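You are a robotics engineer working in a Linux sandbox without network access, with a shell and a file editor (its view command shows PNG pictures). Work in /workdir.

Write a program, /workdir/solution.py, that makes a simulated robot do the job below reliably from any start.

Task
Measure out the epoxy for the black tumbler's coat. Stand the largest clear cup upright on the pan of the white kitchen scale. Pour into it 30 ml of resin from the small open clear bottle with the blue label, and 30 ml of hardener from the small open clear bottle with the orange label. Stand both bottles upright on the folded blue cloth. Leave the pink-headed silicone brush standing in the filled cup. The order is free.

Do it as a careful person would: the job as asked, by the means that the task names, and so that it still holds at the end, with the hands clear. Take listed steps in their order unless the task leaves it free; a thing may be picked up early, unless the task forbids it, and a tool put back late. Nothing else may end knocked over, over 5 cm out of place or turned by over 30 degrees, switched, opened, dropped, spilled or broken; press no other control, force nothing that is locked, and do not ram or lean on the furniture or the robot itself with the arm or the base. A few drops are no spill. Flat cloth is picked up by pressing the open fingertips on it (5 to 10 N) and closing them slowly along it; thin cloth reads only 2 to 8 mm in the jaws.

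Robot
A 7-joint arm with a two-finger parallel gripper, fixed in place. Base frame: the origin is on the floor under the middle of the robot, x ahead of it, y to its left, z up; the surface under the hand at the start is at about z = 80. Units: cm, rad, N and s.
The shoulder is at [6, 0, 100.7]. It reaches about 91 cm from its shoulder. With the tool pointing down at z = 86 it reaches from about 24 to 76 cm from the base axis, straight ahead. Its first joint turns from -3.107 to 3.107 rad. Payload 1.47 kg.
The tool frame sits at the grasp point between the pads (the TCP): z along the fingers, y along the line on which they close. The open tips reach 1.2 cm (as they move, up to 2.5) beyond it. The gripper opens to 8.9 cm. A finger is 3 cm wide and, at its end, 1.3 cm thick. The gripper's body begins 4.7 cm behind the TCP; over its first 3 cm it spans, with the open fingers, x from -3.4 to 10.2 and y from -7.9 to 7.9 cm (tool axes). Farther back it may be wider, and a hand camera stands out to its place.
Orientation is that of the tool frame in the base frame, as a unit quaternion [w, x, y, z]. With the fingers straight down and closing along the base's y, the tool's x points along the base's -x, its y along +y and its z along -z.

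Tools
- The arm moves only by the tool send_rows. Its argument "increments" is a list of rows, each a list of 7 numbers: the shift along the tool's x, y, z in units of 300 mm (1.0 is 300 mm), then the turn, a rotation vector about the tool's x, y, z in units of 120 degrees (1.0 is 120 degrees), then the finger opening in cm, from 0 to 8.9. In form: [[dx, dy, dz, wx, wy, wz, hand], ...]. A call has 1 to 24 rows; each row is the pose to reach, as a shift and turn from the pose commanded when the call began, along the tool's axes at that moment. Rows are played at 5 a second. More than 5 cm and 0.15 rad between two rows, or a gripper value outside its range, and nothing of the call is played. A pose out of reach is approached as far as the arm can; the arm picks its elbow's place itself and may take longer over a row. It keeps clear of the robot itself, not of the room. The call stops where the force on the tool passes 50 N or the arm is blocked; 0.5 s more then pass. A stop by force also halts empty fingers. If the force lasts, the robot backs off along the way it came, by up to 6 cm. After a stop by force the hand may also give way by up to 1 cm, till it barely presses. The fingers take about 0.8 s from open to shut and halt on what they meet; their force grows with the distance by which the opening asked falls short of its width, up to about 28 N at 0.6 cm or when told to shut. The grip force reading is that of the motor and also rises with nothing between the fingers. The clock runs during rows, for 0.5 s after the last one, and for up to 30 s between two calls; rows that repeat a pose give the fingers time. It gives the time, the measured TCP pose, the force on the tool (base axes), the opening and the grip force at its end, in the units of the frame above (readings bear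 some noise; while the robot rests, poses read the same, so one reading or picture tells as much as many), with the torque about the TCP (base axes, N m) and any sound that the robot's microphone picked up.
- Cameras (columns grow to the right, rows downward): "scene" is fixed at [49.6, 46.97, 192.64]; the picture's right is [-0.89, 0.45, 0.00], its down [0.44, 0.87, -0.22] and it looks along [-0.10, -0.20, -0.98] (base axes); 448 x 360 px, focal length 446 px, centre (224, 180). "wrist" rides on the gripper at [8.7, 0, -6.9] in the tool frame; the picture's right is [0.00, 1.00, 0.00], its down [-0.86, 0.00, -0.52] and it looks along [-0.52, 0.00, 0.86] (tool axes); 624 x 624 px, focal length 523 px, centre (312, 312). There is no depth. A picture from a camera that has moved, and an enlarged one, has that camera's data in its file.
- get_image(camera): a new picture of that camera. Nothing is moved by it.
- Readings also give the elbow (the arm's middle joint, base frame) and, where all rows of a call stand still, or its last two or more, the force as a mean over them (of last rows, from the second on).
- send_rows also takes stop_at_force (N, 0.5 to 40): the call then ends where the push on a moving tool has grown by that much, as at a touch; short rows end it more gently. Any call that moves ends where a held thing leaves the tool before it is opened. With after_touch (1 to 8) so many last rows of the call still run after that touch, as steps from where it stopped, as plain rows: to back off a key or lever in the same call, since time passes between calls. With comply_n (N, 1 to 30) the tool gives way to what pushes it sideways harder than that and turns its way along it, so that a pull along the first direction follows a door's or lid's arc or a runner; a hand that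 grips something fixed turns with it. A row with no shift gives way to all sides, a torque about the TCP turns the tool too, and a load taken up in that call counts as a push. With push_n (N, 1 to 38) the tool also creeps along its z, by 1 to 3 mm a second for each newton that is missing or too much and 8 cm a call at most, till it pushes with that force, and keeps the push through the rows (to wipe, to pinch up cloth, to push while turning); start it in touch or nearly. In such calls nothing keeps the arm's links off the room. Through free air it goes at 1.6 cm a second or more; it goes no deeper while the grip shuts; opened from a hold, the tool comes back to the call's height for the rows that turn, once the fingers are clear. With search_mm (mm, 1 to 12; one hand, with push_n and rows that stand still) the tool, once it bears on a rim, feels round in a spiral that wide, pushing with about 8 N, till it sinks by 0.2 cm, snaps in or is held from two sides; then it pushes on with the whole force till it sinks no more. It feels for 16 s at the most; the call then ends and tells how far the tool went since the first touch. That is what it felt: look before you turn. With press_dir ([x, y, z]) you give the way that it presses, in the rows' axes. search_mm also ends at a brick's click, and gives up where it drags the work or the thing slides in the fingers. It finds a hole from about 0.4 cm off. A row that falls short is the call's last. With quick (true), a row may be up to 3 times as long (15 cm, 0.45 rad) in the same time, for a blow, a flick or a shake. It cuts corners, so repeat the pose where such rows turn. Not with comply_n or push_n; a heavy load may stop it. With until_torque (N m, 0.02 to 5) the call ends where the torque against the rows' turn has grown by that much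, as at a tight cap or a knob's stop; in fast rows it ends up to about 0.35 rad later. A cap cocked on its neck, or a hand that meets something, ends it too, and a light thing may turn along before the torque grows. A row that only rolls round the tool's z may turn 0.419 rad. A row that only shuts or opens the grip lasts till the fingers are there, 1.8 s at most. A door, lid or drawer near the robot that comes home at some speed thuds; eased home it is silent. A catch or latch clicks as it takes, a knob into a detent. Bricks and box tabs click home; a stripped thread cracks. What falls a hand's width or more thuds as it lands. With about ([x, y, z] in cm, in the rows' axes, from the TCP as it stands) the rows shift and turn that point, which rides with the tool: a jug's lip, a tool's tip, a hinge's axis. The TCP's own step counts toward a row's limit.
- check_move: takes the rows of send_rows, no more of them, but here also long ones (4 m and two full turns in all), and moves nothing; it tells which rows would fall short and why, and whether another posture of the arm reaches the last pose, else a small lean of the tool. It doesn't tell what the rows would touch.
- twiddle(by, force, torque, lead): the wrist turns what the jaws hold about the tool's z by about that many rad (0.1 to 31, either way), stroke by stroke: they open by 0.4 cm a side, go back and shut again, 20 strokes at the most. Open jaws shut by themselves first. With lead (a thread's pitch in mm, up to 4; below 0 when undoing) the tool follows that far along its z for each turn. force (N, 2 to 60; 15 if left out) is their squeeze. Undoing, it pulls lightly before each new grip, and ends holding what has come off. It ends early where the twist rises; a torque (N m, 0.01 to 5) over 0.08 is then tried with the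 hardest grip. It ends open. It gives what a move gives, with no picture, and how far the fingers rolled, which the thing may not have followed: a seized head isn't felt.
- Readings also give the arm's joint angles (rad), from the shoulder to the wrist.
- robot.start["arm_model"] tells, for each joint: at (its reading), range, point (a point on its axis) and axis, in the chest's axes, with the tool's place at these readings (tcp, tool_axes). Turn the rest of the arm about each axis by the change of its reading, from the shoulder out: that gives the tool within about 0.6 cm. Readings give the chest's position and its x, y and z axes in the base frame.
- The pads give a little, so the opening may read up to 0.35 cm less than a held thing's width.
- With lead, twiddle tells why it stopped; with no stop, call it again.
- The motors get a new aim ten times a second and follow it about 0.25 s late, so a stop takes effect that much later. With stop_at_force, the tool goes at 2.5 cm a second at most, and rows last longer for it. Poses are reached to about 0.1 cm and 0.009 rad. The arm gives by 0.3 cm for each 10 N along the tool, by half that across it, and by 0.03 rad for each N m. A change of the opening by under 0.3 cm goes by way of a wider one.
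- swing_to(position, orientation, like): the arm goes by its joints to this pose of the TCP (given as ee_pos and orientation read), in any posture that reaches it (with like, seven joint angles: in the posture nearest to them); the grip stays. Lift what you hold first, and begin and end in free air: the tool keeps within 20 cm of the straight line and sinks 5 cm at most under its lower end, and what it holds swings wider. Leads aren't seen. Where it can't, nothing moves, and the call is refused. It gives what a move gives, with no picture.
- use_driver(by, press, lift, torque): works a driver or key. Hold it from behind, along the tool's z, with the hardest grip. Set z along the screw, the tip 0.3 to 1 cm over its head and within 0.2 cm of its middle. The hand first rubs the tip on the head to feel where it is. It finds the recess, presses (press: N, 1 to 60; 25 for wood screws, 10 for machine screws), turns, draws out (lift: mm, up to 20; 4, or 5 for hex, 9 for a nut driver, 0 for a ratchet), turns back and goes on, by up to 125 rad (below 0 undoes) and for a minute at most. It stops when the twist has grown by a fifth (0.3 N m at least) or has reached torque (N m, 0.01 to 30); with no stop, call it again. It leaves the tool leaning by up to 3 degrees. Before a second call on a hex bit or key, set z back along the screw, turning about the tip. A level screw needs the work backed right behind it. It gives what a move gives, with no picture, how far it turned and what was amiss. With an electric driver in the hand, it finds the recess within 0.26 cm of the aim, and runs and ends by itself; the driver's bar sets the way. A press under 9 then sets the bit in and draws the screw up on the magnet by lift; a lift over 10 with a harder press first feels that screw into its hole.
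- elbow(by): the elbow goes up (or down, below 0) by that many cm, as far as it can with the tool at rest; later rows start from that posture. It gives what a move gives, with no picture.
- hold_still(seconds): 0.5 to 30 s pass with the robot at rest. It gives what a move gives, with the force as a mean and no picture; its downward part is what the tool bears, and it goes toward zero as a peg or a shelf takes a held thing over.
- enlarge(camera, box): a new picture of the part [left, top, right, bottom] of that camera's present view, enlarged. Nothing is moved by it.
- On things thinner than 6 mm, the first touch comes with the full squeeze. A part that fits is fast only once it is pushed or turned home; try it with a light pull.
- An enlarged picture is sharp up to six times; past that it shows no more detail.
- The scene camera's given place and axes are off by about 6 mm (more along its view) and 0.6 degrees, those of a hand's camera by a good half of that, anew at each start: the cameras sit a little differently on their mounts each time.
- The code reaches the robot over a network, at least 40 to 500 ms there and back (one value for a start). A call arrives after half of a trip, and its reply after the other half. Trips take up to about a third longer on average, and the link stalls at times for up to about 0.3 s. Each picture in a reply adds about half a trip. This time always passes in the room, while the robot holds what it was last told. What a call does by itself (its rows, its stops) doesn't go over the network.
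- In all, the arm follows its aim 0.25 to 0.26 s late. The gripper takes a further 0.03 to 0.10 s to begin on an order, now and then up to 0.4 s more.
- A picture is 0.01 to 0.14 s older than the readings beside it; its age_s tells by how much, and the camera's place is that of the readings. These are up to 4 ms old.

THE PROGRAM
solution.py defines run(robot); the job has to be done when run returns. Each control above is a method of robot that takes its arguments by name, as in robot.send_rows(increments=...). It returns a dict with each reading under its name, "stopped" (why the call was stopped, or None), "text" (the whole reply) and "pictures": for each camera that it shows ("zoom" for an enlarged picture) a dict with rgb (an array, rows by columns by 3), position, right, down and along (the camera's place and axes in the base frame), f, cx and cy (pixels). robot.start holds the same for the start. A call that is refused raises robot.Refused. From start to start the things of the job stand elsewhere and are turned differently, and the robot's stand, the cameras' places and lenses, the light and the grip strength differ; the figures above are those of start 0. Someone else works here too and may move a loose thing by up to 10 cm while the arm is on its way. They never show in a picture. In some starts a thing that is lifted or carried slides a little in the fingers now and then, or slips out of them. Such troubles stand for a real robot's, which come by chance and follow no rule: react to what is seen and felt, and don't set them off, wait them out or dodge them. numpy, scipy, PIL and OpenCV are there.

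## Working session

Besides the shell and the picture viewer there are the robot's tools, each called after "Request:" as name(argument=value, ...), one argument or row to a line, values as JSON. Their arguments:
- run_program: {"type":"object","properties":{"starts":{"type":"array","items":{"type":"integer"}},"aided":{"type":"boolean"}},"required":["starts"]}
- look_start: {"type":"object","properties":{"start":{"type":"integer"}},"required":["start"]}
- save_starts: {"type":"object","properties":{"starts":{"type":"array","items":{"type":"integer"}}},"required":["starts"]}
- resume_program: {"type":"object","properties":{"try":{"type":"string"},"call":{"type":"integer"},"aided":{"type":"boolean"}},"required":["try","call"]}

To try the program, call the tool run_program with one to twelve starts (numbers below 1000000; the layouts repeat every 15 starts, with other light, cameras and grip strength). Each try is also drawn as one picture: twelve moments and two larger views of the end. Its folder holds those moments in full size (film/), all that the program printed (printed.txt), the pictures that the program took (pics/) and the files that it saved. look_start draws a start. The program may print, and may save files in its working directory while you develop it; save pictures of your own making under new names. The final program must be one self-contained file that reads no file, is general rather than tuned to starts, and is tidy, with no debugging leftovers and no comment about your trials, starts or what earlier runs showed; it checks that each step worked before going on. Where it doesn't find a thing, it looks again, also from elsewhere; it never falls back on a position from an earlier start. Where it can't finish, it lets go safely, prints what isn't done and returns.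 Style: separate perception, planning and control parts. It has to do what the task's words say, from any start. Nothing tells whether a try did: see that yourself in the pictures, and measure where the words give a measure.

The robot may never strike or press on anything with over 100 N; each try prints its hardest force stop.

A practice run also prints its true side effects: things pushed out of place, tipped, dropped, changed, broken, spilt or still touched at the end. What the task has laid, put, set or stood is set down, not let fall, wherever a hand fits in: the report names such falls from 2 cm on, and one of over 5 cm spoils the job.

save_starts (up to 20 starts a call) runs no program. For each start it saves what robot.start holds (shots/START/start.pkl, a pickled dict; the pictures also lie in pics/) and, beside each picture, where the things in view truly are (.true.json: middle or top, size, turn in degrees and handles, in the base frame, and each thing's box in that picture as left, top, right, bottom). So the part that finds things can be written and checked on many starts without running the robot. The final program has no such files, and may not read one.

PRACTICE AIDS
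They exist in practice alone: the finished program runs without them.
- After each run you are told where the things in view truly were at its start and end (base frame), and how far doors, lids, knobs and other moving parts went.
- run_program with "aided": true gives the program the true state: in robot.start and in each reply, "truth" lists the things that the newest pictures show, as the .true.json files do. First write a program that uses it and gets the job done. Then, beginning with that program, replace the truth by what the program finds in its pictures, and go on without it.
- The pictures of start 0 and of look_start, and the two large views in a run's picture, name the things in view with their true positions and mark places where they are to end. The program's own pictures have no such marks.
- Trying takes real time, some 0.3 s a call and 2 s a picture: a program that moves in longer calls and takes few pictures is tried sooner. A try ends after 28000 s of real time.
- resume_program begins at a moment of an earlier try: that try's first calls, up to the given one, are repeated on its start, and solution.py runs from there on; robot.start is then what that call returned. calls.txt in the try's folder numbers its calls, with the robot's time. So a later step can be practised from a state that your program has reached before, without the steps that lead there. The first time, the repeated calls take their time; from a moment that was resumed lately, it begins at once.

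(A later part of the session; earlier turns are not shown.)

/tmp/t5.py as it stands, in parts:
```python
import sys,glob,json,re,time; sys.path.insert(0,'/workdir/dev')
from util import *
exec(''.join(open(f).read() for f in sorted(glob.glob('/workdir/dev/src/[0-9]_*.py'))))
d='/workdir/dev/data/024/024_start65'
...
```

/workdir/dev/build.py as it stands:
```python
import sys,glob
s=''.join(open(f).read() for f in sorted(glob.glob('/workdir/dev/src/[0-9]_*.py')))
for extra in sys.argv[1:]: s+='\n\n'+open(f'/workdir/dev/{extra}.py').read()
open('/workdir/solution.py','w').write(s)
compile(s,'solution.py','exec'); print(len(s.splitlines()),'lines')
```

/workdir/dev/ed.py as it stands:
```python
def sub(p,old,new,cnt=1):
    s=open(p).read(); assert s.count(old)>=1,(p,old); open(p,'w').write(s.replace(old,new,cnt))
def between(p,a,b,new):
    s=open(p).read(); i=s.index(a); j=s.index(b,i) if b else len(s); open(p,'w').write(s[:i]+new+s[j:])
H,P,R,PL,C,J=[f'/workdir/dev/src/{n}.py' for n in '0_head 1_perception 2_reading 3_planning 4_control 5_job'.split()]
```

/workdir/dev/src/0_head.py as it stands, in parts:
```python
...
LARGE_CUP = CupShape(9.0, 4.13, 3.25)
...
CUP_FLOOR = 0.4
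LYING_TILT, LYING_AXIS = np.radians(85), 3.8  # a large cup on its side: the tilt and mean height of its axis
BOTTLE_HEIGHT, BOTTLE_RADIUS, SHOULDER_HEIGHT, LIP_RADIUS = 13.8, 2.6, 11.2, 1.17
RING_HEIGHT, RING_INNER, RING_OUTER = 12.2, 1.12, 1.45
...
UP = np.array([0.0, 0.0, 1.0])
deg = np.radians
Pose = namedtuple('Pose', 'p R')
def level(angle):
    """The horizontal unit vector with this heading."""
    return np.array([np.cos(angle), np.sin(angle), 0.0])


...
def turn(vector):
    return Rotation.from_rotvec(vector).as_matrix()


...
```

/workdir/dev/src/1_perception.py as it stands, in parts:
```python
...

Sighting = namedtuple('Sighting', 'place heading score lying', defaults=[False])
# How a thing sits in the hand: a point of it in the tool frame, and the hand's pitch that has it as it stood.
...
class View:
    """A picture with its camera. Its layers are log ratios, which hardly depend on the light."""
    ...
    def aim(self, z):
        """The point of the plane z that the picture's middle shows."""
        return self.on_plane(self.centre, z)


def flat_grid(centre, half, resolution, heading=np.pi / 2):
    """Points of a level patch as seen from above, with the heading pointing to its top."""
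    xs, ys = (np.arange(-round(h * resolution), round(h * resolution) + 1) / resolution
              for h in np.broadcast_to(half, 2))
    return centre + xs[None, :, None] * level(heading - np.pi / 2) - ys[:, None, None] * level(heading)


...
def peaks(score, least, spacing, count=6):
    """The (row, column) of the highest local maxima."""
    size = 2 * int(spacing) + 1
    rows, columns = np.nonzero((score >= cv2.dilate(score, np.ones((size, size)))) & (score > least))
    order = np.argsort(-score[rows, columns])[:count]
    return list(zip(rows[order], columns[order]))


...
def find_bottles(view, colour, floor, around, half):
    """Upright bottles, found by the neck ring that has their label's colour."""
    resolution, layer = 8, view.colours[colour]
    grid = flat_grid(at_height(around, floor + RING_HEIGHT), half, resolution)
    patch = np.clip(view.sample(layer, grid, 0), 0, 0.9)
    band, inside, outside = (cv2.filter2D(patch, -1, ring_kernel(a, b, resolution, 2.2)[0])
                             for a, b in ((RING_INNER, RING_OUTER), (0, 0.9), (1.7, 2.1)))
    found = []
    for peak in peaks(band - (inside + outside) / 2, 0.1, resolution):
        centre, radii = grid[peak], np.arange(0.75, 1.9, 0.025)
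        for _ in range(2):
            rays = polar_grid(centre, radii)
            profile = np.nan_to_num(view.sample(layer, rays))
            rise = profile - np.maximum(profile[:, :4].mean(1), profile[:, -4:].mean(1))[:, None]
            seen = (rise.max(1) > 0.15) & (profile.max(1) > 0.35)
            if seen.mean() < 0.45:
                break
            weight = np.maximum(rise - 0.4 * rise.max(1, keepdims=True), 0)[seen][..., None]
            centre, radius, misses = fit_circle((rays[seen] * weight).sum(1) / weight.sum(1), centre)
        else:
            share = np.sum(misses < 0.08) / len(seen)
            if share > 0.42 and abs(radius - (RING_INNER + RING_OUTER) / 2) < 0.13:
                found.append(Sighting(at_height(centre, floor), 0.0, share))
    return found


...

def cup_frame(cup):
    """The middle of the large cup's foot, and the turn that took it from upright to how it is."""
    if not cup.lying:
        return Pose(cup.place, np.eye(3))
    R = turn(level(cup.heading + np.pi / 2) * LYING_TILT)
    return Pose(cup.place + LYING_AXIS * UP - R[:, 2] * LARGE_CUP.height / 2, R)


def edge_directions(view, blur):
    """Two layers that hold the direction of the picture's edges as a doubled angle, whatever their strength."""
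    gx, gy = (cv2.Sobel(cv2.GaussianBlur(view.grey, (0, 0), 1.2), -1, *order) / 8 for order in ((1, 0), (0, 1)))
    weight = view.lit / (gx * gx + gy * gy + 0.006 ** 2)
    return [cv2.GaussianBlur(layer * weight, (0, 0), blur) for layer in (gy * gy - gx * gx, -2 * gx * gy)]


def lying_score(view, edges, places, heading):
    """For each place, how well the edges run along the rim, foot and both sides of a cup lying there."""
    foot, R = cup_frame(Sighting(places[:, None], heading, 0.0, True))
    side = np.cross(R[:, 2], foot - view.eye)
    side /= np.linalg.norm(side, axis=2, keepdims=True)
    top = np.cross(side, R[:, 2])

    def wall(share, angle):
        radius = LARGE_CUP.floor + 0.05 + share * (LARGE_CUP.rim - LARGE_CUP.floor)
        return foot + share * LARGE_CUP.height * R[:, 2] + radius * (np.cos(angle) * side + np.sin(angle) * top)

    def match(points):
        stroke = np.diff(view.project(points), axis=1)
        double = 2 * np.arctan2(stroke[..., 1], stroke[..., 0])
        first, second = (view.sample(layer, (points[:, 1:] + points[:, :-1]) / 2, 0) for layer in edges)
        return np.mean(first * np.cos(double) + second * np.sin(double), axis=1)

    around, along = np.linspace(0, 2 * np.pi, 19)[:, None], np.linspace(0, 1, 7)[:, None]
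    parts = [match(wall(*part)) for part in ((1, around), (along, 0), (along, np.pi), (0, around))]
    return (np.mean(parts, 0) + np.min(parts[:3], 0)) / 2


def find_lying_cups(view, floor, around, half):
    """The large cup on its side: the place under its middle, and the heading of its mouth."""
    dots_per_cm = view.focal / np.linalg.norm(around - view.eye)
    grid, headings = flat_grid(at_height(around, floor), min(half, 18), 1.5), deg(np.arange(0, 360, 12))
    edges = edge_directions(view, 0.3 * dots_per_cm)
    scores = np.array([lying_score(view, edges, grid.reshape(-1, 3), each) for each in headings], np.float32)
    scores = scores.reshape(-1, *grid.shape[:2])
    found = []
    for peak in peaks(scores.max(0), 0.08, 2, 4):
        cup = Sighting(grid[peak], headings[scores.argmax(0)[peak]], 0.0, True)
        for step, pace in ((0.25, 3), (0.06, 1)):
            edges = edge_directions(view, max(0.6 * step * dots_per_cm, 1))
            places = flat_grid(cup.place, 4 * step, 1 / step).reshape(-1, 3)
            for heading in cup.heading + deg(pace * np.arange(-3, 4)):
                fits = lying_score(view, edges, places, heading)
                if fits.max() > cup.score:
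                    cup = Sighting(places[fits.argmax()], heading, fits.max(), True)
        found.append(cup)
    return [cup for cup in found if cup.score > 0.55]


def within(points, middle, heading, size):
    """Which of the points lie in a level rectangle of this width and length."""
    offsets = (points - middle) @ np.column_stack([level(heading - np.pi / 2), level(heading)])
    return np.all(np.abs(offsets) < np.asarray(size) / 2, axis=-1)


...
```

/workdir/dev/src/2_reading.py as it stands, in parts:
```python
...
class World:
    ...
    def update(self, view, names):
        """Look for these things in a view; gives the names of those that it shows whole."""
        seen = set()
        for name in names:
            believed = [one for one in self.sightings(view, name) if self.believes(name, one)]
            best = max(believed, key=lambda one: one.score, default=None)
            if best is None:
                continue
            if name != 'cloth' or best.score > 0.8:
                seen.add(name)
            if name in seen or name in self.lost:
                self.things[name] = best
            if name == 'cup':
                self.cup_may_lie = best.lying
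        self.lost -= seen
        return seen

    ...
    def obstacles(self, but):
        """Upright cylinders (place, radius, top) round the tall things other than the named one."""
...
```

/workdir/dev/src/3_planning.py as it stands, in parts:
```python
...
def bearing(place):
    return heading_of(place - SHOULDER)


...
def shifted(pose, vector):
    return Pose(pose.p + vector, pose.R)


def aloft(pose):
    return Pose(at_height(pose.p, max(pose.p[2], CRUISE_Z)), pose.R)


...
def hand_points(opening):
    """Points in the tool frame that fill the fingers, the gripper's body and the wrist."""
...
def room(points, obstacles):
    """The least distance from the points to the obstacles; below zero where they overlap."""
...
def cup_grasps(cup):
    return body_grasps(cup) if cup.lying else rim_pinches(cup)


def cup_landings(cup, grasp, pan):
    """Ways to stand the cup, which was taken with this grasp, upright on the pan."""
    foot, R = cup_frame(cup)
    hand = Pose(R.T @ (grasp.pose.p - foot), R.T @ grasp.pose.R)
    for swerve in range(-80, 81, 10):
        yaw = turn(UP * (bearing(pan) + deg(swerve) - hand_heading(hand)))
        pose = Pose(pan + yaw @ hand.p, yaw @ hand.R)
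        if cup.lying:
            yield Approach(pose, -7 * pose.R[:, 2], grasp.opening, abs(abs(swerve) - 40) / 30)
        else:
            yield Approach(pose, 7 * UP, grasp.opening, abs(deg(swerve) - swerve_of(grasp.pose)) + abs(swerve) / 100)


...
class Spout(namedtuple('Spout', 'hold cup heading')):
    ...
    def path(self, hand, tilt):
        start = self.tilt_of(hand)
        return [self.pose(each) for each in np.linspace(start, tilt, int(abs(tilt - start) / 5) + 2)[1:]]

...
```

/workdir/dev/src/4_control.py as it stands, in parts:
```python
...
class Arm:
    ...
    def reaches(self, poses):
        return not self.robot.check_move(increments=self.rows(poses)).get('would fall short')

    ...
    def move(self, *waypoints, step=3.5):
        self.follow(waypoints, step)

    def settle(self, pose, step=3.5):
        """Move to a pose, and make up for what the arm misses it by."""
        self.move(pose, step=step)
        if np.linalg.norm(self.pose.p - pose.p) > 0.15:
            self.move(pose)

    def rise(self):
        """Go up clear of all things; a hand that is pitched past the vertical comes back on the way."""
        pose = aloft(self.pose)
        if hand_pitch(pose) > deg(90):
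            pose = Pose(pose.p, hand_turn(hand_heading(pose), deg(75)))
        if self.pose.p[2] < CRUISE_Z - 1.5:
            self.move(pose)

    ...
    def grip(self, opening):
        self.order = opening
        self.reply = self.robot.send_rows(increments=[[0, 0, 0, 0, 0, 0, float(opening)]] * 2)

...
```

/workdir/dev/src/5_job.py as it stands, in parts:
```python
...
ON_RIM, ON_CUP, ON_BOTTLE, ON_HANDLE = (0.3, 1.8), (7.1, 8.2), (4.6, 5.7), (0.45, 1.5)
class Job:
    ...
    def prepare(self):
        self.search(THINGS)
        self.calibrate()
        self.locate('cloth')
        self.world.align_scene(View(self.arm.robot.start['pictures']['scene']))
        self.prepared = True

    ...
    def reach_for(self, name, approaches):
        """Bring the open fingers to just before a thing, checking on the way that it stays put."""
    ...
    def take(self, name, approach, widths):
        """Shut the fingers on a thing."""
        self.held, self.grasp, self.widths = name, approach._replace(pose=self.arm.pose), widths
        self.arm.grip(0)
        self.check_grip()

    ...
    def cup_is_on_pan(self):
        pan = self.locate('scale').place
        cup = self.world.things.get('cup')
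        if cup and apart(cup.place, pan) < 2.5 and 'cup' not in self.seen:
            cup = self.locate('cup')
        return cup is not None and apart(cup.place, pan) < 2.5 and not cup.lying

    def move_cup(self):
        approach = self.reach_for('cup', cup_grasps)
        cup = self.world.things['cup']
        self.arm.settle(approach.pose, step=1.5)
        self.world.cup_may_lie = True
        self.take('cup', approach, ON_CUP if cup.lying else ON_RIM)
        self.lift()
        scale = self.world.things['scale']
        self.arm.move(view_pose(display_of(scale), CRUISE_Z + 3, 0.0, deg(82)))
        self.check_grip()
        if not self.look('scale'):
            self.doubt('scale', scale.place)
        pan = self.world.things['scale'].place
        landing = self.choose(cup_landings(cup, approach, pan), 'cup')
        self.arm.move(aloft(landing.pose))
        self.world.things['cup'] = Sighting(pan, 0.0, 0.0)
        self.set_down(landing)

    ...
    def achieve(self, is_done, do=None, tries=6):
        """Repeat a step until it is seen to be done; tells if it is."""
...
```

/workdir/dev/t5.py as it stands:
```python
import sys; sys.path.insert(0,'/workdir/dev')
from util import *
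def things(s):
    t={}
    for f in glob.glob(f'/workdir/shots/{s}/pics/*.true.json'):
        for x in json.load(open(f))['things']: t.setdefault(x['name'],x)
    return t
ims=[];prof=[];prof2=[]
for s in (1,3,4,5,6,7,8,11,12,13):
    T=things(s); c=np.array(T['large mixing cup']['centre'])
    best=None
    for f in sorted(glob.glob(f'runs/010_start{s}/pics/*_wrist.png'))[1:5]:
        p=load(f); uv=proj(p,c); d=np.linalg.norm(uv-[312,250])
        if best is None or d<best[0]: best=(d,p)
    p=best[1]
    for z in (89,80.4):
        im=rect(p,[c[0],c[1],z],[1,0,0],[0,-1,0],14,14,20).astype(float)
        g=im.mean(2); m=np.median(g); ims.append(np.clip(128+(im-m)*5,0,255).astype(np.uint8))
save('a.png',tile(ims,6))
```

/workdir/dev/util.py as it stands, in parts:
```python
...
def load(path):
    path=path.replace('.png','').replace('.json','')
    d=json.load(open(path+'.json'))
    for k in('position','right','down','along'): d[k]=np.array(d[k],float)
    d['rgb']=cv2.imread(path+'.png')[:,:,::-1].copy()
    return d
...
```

View /workdir/view/l77.png

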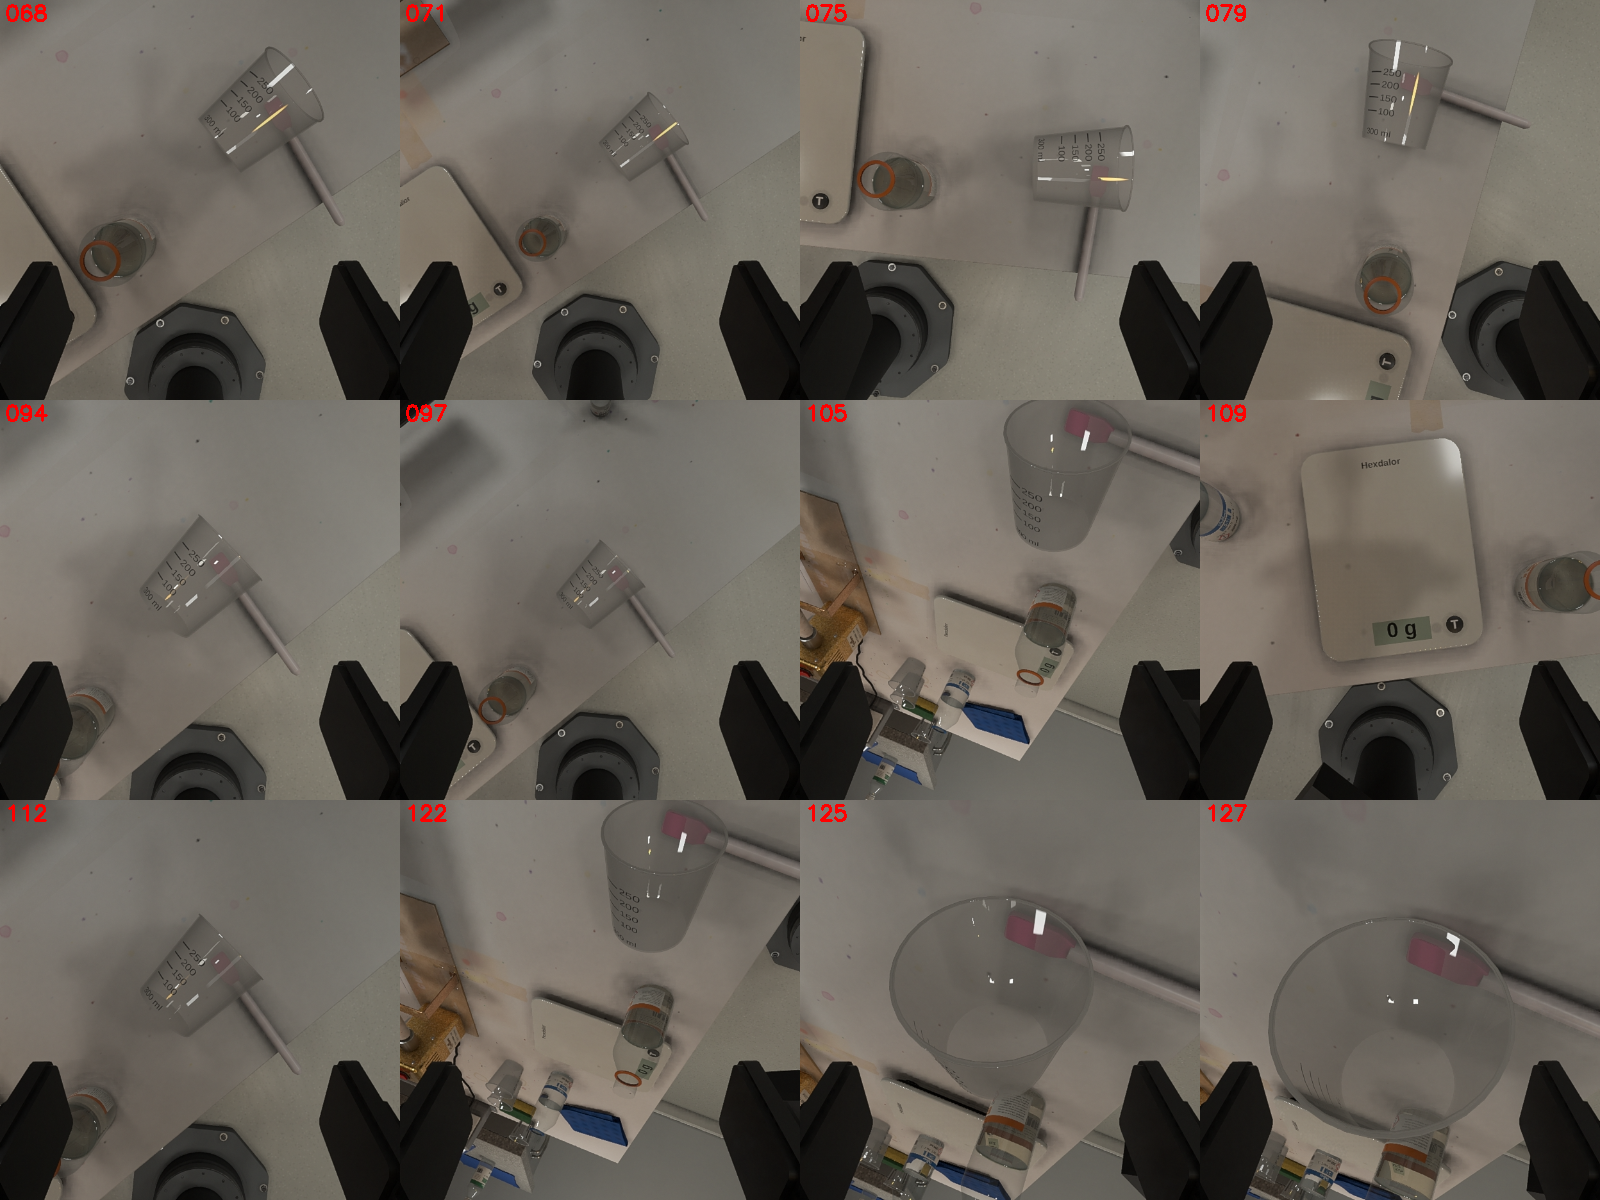

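```bash
cd /workdir; cat /tmp/t5.py 2>/dev/null | head -30; ls dev/data/lying; grep MOUNT runs/028_start77/log.txt; cat > /tmp/t6.py <<'EOF'
import sys,time; sys.path.insert(0,'/workdir/dev')
import glob,util,numpy as np
src=''.join(open(f).read() for f in sorted(glob.glob('/workdir/dev/src/[0-9]_*.py'))).replace('cup.score > 0.55','cup.score > 0')
exec(src)
np.set_printoptions(precision=2,suppress=True)
for f in sorted(glob.glob('/workdir/dev/data/lying77/*.png'))+sorted(glob.glob('/workdir/dev/data/lying/*wrist.png')):
    v=View(util.load(f)); around=v.aim(86); half=min(35.0,0.9*np.linalg.norm(around-v.eye)); t=time.time()
    r=find_lying_cups(v,80,around,half)
    print(f[-20:],around[:2],round(half),[(c.place[:2],round(np.degrees(c.heading)),round(float(c.score),2)) for c in r],round(time.time()-t,1))
EOF
python3 /tmp/t6.py 2>&1 | sed -e 's/array//g'
```

```text
import sys,glob,json,re,time; sys.path.insert(0,'/workdir/dev')
from util import *
exec(''.join(open(f).read() for f in sorted(glob.glob('/workdir/dev/src/[0-9]_*.py'))))
d='/workdir/dev/data/024/024_start65'
m=[float(x) for x in re.findall(r'-?\d+\.\d*',[l for l in open(d+'/log.txt') if l.startswith('MOUNT')][0])]
m=np.array(m[:3]+list(deg(m[3:])))
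for f in sorted(glob.glob(d+'/pics/*wrist.png'))[8:42]+sorted(glob.glob('/workdir/dev/data/lying/02[56]/*wrist.png')):
    p=load(f); v=View(p,m); a=v.aim(86); t=time.time()
    R=sorted(find_lying_cups(v,80,a,min(35.0,0.9*np.linalg.norm(a-v.eye))),key=lambda r:-r.score)
    print(f[-13:-10],proj(p,[74.1,-15.3,83.8]).round(),[f'{r.place[:2].round(2)} {np.degrees(r.heading):.0f} {r.score:.2f}' for r in R[:2]],f'{time.time()-t:.1f}s')
025
026
027
MOUNT 5 (array([ 0.14,  0.1 , -0.13]), array([0.53, 0.04, 0.13]))
ying77/068_wrist.png [57.36 10.11] 27 [(([66.32,  6.41]), 319, 0.54), (([61.61,  3.26]), 47, 0.32), (([64.22,  5.99]), 37, 0.27), (([58.88,  4.17]), 320, 0.29)] 3.4
ying77/071_wrist.png [57.5  10.11] 35 [(([60.9 ,  2.36]), 32, 0.35), (([48.79, 14.96]), 226, 0.31), (([59.08,  3.8 ]), 315, 0.35), (([51.13, 16.64]), 34, 0.32)] 3.4
ying77/075_wrist.png [58.05  8.79] 29 [(([66.24,  6.25]), 321, 0.43), (([60.99,  2.19]), 32, 0.35), (([61.74,  2.91]), 46, 0.34), (([49.19, 14.35]), 225, 0.29)] 3.4
ying77/079_wrist.png [57.61 11.63] 29 [(([66.41,  6.48]), 319, 0.51), (([61.61,  3.44]), 48, 0.34), (([64.28,  6.37]), 38, 0.31), (([58.7 ,  4.42]), 316, 0.25)] 3.3
ying77/082_wrist.png [11.03 58.51] 35 [(([24.81, 75.42]), 221, 0.44), (([-2.73, 66.21]), 232, 0.22), (([30.09, 68.53]), 219, 0.22), (([14.97, 72.64]), 19, 0.18)] 3.2
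ying77/085_wrist.png [37.7  49.23] 35 [(([35.58, 46.62]), 41, 0.27), (([21.45, 65.42]), 337, 0.29), (([41.45, 59.04]), 17, 0.26), (([25.26, 63.65]), 341, 0.24)] 3.4
ying77/088_wrist.png [57.04 28.54] 35 [(([59.29, 40.26]), 220, 0.32), (([69.65, 39.03]), 138, 0.29), (([51.96, 16.52]), 40, 0.24), (([52.92, 32.41]), 305, 0.26)] 3.0
ying77/091_wrist.png [64.34  1.27] 35 [(([59.08,  3.08]), 319, 0.49), (([66.45,  6.29]), 320, 0.59), (([49.09, 14.18]), 225, 0.28), (([66.52, -4.23]), 130, 0.26)] 3.2
ying77/094_wrist.png [64.51  5.9 ] 27 [(([66.51,  6.26]), 320, 0.41), (([60.83,  2.56]), 318, 0.3), (([59.93,  1.99]), 42, 0.2), (([53.46, -3.55]), 48, 0.24)] 3.3
ying77/097_wrist.png [64.57  5.97] 35 [(([66.38,  6.25]), 320, 0.66), (([59.42,  3.53]), 320, 0.35), (([61.78,  2.98]), 47, 0.31), (([51.59, 16.76]), 44, 0.22)] 3.1
ying77/105_wrist.png [57.89 18.71] 34 [(([43.3, 22.7]), 319, 0.39), (([66.02,  6.96]), 319, 0.47), (([73.6 , 33.35]), 125, 0.31), (([44.38, 31.6 ]), 331, 0.24)] 2.2
ying77/109_wrist.png [41.26 27.26] 27 [(([51.51, 17.99]), 130, 0.25), (([40.28, 30.84]), 129, 0.25), (([45.66, 38.54]), 145, 0.26), (([50.96, 33.61]), 147, 0.22)] 3.1
ying77/112_wrist.png [64.5   5.96] 27 [(([66.32,  6.39]), 320, 0.39), (([60.83,  2.54]), 319, 0.33), (([53.51, -3.61]), 47, 0.23), (([66.92, -3.3 ]), 321, 0.19)] 2.2
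ying77/114_wrist.png [64.43  6.07] 35 [(([66.37,  6.26]), 320, 0.65), (([59.35,  3.57]), 321, 0.37), (([61.78,  2.98]), 47, 0.31), (([49.71, 14.92]), 221, 0.31)] 2.4
ying77/122_wrist.png [57.94 18.33] 34 [(([43.52, 22.45]), 319, 0.39), (([66.,  7.]), 319, 0.48), (([61.27, 36.15]), 136, 0.26), (([44.23, 31.73]), 331, 0.24)] 2.5
ying77/125_wrist.png [69.19  3.12] 12 [(([67.86, 10.36]), 283, 0.27), (([59.12,  0.28]), 26, 0.27), (([60.09,  2.92]), 303, 0.19), (([64.76,  2.83]), 206, 0.19)] 1.8
ying77/127_wrist.png [71.23  1.57] 8 [(([68.5 , 10.47]), 276, 0.24), (([64.92,  4.29]), 3, 0.21), (([67.08,  2.58]), 200, 0.13)] 0.8
```

```bash
cd /workdir; cat > /tmp/e.py <<'EOF'
import sys; sys.path.insert(0,'/workdir/dev')
from ed import *
sub(H,"LYING_TILT, LYING_AXIS = np.radians(85), 3.8  # a large cup on its side: the tilt and mean height of its axis\n","LYING_TILT = np.radians(85)  # of a large cup on its side, where nothing props it up\n")
sub(P,"Sighting = namedtuple('Sighting', 'place heading score lying', defaults=[False])","Sighting = namedtuple('Sighting', 'place heading score tilt', defaults=[0.0])")
between(P,"def cup_frame(cup):","def edge_directions(",'''def cup_frame(cup):
    """The middle of the large cup's foot, and the turn that took it from upright to how it is."""
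    R, half = turn(level(cup.heading + np.pi / 2) * cup.tilt), LARGE_CUP.height / 2
    middle = max((LARGE_CUP.floor + 0.15) * np.sin(cup.tilt) + half * np.cos(cup.tilt),
                 (LARGE_CUP.rim + 0.07) * np.sin(cup.tilt) - half * np.cos(cup.tilt))
    return Pose(cup.place + middle * UP - half * R[:, 2], R)


''')
sub(P,"def lying_score(view, edges, places, heading):","def lying_score(view, edges, places, heading, tilt=LYING_TILT):")
sub(P,"Sighting(places[:, None], heading, 0.0, True)","Sighting(places[:, None], heading, 0.0, tilt)")
between(P,"    found = []\n    for peak in peaks(scores.max(0), 0.08, 2, 4):","def within(",'''    found = []
    for peak in peaks(scores.max(0), 0.08, 2, 5):
        cup = Sighting(grid[peak], headings[scores.argmax(0)[peak]], 0.0, LYING_TILT)
        for step, pace in ((0.25, deg(3)), (0.06, deg(1))):
            edges = edge_directions(view, max(0.6 * step * dots_per_cm, 1))
            places = flat_grid(cup.place, 4 * step, 1 / step).reshape(-1, 3)
            for heading, tilt in product(cup.heading + pace * np.arange(-3, 4), cup.tilt + pace * np.arange(-4, 5, 2)):
                fits = lying_score(view, edges, places, heading, tilt)
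                if fits.max() > cup.score:
                    cup = Sighting(places[fits.argmax()], heading, fits.max(), tilt)
        found.append(cup)
    return [cup for cup in found if cup.score > 0.55]


''')
sub(R,"self.cup_may_lie = best.lying","self.cup_may_lie = best.tilt > 0")
sub(PL,"if cup.lying else","if cup.tilt else"); sub(PL,"if cup.lying:","if cup.tilt:")
sub(J,"and not cup.lying","and not cup.tilt"); sub(J,"ON_CUP if cup.lying","ON_CUP if cup.tilt")
EOF
python3 /tmp/e.py; grep -n "lying" dev/src/*.py | head -20; sed -i "s#'/workdir/dev/data/lying/\*wrist.png'#'/workdir/dev/data/lying/02[56]/*wrist.png'#; s#round(float(c.score),2)) for c in r\]#round(np.degrees(c.tilt)),round(float(c.score),2)) for c in sorted(r,key=lambda c:-c.score)[:3]]#" /tmp/t6.py; python3 /tmp/t6.py 2>&1 | sed -e 's/array//g'
```

```text
dev/src/1_perception.py:193:def lying_score(view, edges, places, heading, tilt=LYING_TILT):
dev/src/1_perception.py:194:    """For each place, how well the edges run along the rim, foot and both sides of a cup lying there."""
dev/src/1_perception.py:215:def find_lying_cups(view, floor, around, half):
dev/src/1_perception.py:220:    scores = np.array([lying_score(view, edges, grid.reshape(-1, 3), each) for each in headings], np.float32)
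dev/src/1_perception.py:229:                fits = lying_score(view, edges, places, heading, tilt)
dev/src/1_perception.py:271:    """The lying brush: the place of its tip, and the heading from the handle to the tip."""
dev/src/2_reading.py:165:            return self.on_any_floor(lambda floor: find_lying_cups(view, floor, around, half))
dev/src/3_planning.py:129:    """Grasps round the lying cup's body that are side grasps, from a little above, once the cup is upright."""
ying77/068_wrist.png [57.36 10.11] 27 [(([66.31,  6.35]), 320, 81, 0.73), (([63.91,  5.98]), 37, 79, 0.34), (([61.55,  3.26]), 47, 85, 0.32)] 4.9
ying77/071_wrist.png [57.5  10.11] 35 [(([66.35,  6.27]), 319, 73, 0.52), (([59.08,  3.86]), 314, 97, 0.38), (([60.85,  2.43]), 33, 81, 0.36)] 4.9
ying77/075_wrist.png [58.05  8.79] 29 [(([66.3 ,  6.12]), 320, 81, 0.62), (([49.19, 14.48]), 223, 77, 0.41), (([60.8 ,  2.37]), 36, 71, 0.38)] 5.1
ying77/079_wrist.png [57.61 11.63] 29 [(([66.46,  6.42]), 320, 81, 0.67), (([63.97,  6.07]), 37, 79, 0.35), (([61.61,  3.5 ]), 48, 87, 0.35)] 5.3
ying77/082_wrist.png [11.03 58.51] 35 [(([24.69, 74.99]), 224, 69, 0.49), (([29.97, 68.9 ]), 225, 69, 0.32), (([15.22, 74.85]), 70, 101, 0.25)] 5.1
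ying77/085_wrist.png [37.7  49.23] 35 [(([22.69, 64.55]), 335, 69, 0.36), (([41.08, 58.61]), 14, 73, 0.34), (([35.52, 46.5 ]), 41, 89, 0.27)] 4.8
ying77/088_wrist.png [57.04 28.54] 35 [(([59.04, 40.01]), 219, 95, 0.32), (([69.71, 38.35]), 137, 91, 0.31), (([56.07, 41.73]), 226, 99, 0.29)] 4.6
ying77/091_wrist.png [64.34  1.27] 35 [(([66.45,  6.23]), 320, 83, 0.63), (([59.08,  3.08]), 319, 87, 0.49), (([48.34, 13.49]), 218, 75, 0.3)] 4.3
ying77/094_wrist.png [64.51  5.9 ] 27 [(([66.45,  6.32]), 320, 81, 0.74), (([60.71,  2.86]), 320, 89, 0.31), (([60.3 ,  1.62]), 36, 95, 0.25)] 4.0
ying77/097_wrist.png [64.57  5.97] 35 [(([66.38,  6.25]), 320, 83, 0.69), (([49.59, 14.88]), 220, 79, 0.38), (([59.42,  3.53]), 320, 85, 0.36)] 4.0
ying77/105_wrist.png [57.89 18.71] 34 [(([66.46,  6.58]), 319, 81, 0.54), (([43.49, 22.4 ]), 318, 81, 0.41), (([60.34, 36.28]), 127, 101, 0.38)] 5.0
ying77/109_wrist.png [41.26 27.26] 27 [(([51.57, 17.8 ]), 133, 89, 0.29), (([45.85, 38.11]), 145, 77, 0.27), (([40.72, 30.34]), 132, 97, 0.27)] 5.1
ying77/112_wrist.png [64.5   5.96] 27 [(([66.5 ,  6.33]), 320, 81, 0.74), (([60.83,  2.54]), 319, 85, 0.33), (([53.57, -3.19]), 43, 87, 0.25)] 4.9
ying77/114_wrist.png [64.43  6.07] 35 [(([66.37,  6.26]), 320, 83, 0.7), (([49.7 , 14.85]), 218, 77, 0.38), (([59.35,  3.57]), 321, 85, 0.37)] 4.8
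ying77/122_wrist.png [57.94 18.33] 34 [(([66.44,  6.62]), 318, 81, 0.59), (([44.15, 21.9 ]), 318, 79, 0.42), (([60.04, 35.9 ]), 129, 99, 0.36)] 4.9
ying77/125_wrist.png [69.19  3.12] 12 [(([66.37,  3.15]), 192, 99, 0.29), (([59.12,  0.28]), 26, 85, 0.27), (([68.34, 10.16]), 279, 87, 0.26)] 3.3
ying77/127_wrist.png [71.23  1.57] 8 [(([68.74, 10.41]), 274, 87, 0.25), (([65.72,  3.92]), -5, 81, 0.24), (([68.72,  3.2 ]), 202, 99, 0.23)] 2.1
ng/025/059_wrist.png [74.96 -7.79] 26 [(([ 71.25, -13.06]), 252, 85, 0.74), (([89.24,  2.28]), 268, 73, 0.2), (([89.36,  1.33]), 283, 95, 0.19)] 4.5
ng/025/061_wrist.png [74.96 -7.79] 26 [(([ 71.31, -13.06]), 252, 85, 0.68), (([89.37,  2.59]), 276, 71, 0.22), (([65.61, -9.38]), 231, 87, 0.21)] 4.5
ng/025/066_wrist.png [74.67 -7.63] 28 [(([ 71.34, -13.08]), 252, 85, 0.67), (([90.48,  5.89]), 32, 89, 0.23), (([88.98,  5.78]), 111, 83, 0.21)] 4.0
ng/026/055_wrist.png [76.74 -9.36] 11 [] 1.0
ng/026/057_wrist.png [76.74 -9.33] 11 [] 1.0
ng/026/062_wrist.png [75.06 -7.79] 26 [(([ 69.73, -12.33]), 241, 85, 0.48), (([88.94,  5.62]), 108, 87, 0.2), (([89.47,  1.97]), 273, 69, 0.2)] 4.8
```

```bash
cd /workdir; cat > dev/exp3.py <<'EOF'
def cupstate(r):
    t=r.get('truth') or []
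    t=t.get('things',t) if isinstance(t,dict) else t
    return [(x['centre'],x.get('yaw'),x.get('tilt')) for x in t if x['name']=='large mixing cup']
def _run(robot):
    import os
    job=Job(robot); arm=job.arm; rng=np.random.default_rng(int.from_bytes(os.urandom(4),'big'))
    job.prepare()
    ap=job.reach_for('cup',cup_grasps); cup=job.world.things['cup']; arm.settle(ap.pose,step=1.5); job.take('cup',ap,ON_RIM)
    ob=job.world.obstacles('cup'); sc=job.world.things['scale']; P=arm.pose
    for _ in range(400):
        th=rng.uniform(-np.pi,np.pi); pts=cup.place+np.outer([4,8,12],level(th))+UP*4
        if not(room(pts,ob)>5 and (pts[-1]-sc.place)@level(sc.heading)>-15): continue
        edge=cup.place+3.3*level(th); way=[]
        for a in (15,30,45,58):
            Rr=turn(level(th+np.pi/2)*deg(a)); way.append(Pose(edge+Rr@(P.p-edge)+(0.3+a/30)*UP,Rr@P.R))
        out=shifted(way[-1],5*(Rr@UP))
        pts=np.vstack([hand_points(3.5)@w.R.T+w.p for w in (*way,out)])
        if room(pts,ob)>0.5 and pts[:,2].min()>82 and arm.reaches([*way,out,aloft(out)]): break
    print('lay to',round(np.degrees(th-bearing(cup.place))+180)%360-180,_)
    try:
        arm.move(*way,step=1.5); arm.grip(3.5); job.held=None; arm.move(out,step=1); arm.rise()
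    except Setback as e: print('lay',e); arm.grip(3.5)
    job.held=job.grasp=None; job.world.cup_may_lie=True
    print('laid',cupstate(arm.reply))
    print('result',job.achieve(job.cup_is_on_pan,job.move_cup,tries=4),cupstate(arm.reply))
EOF
python3 dev/build.py log exp3
```

```text
1554 lines
```

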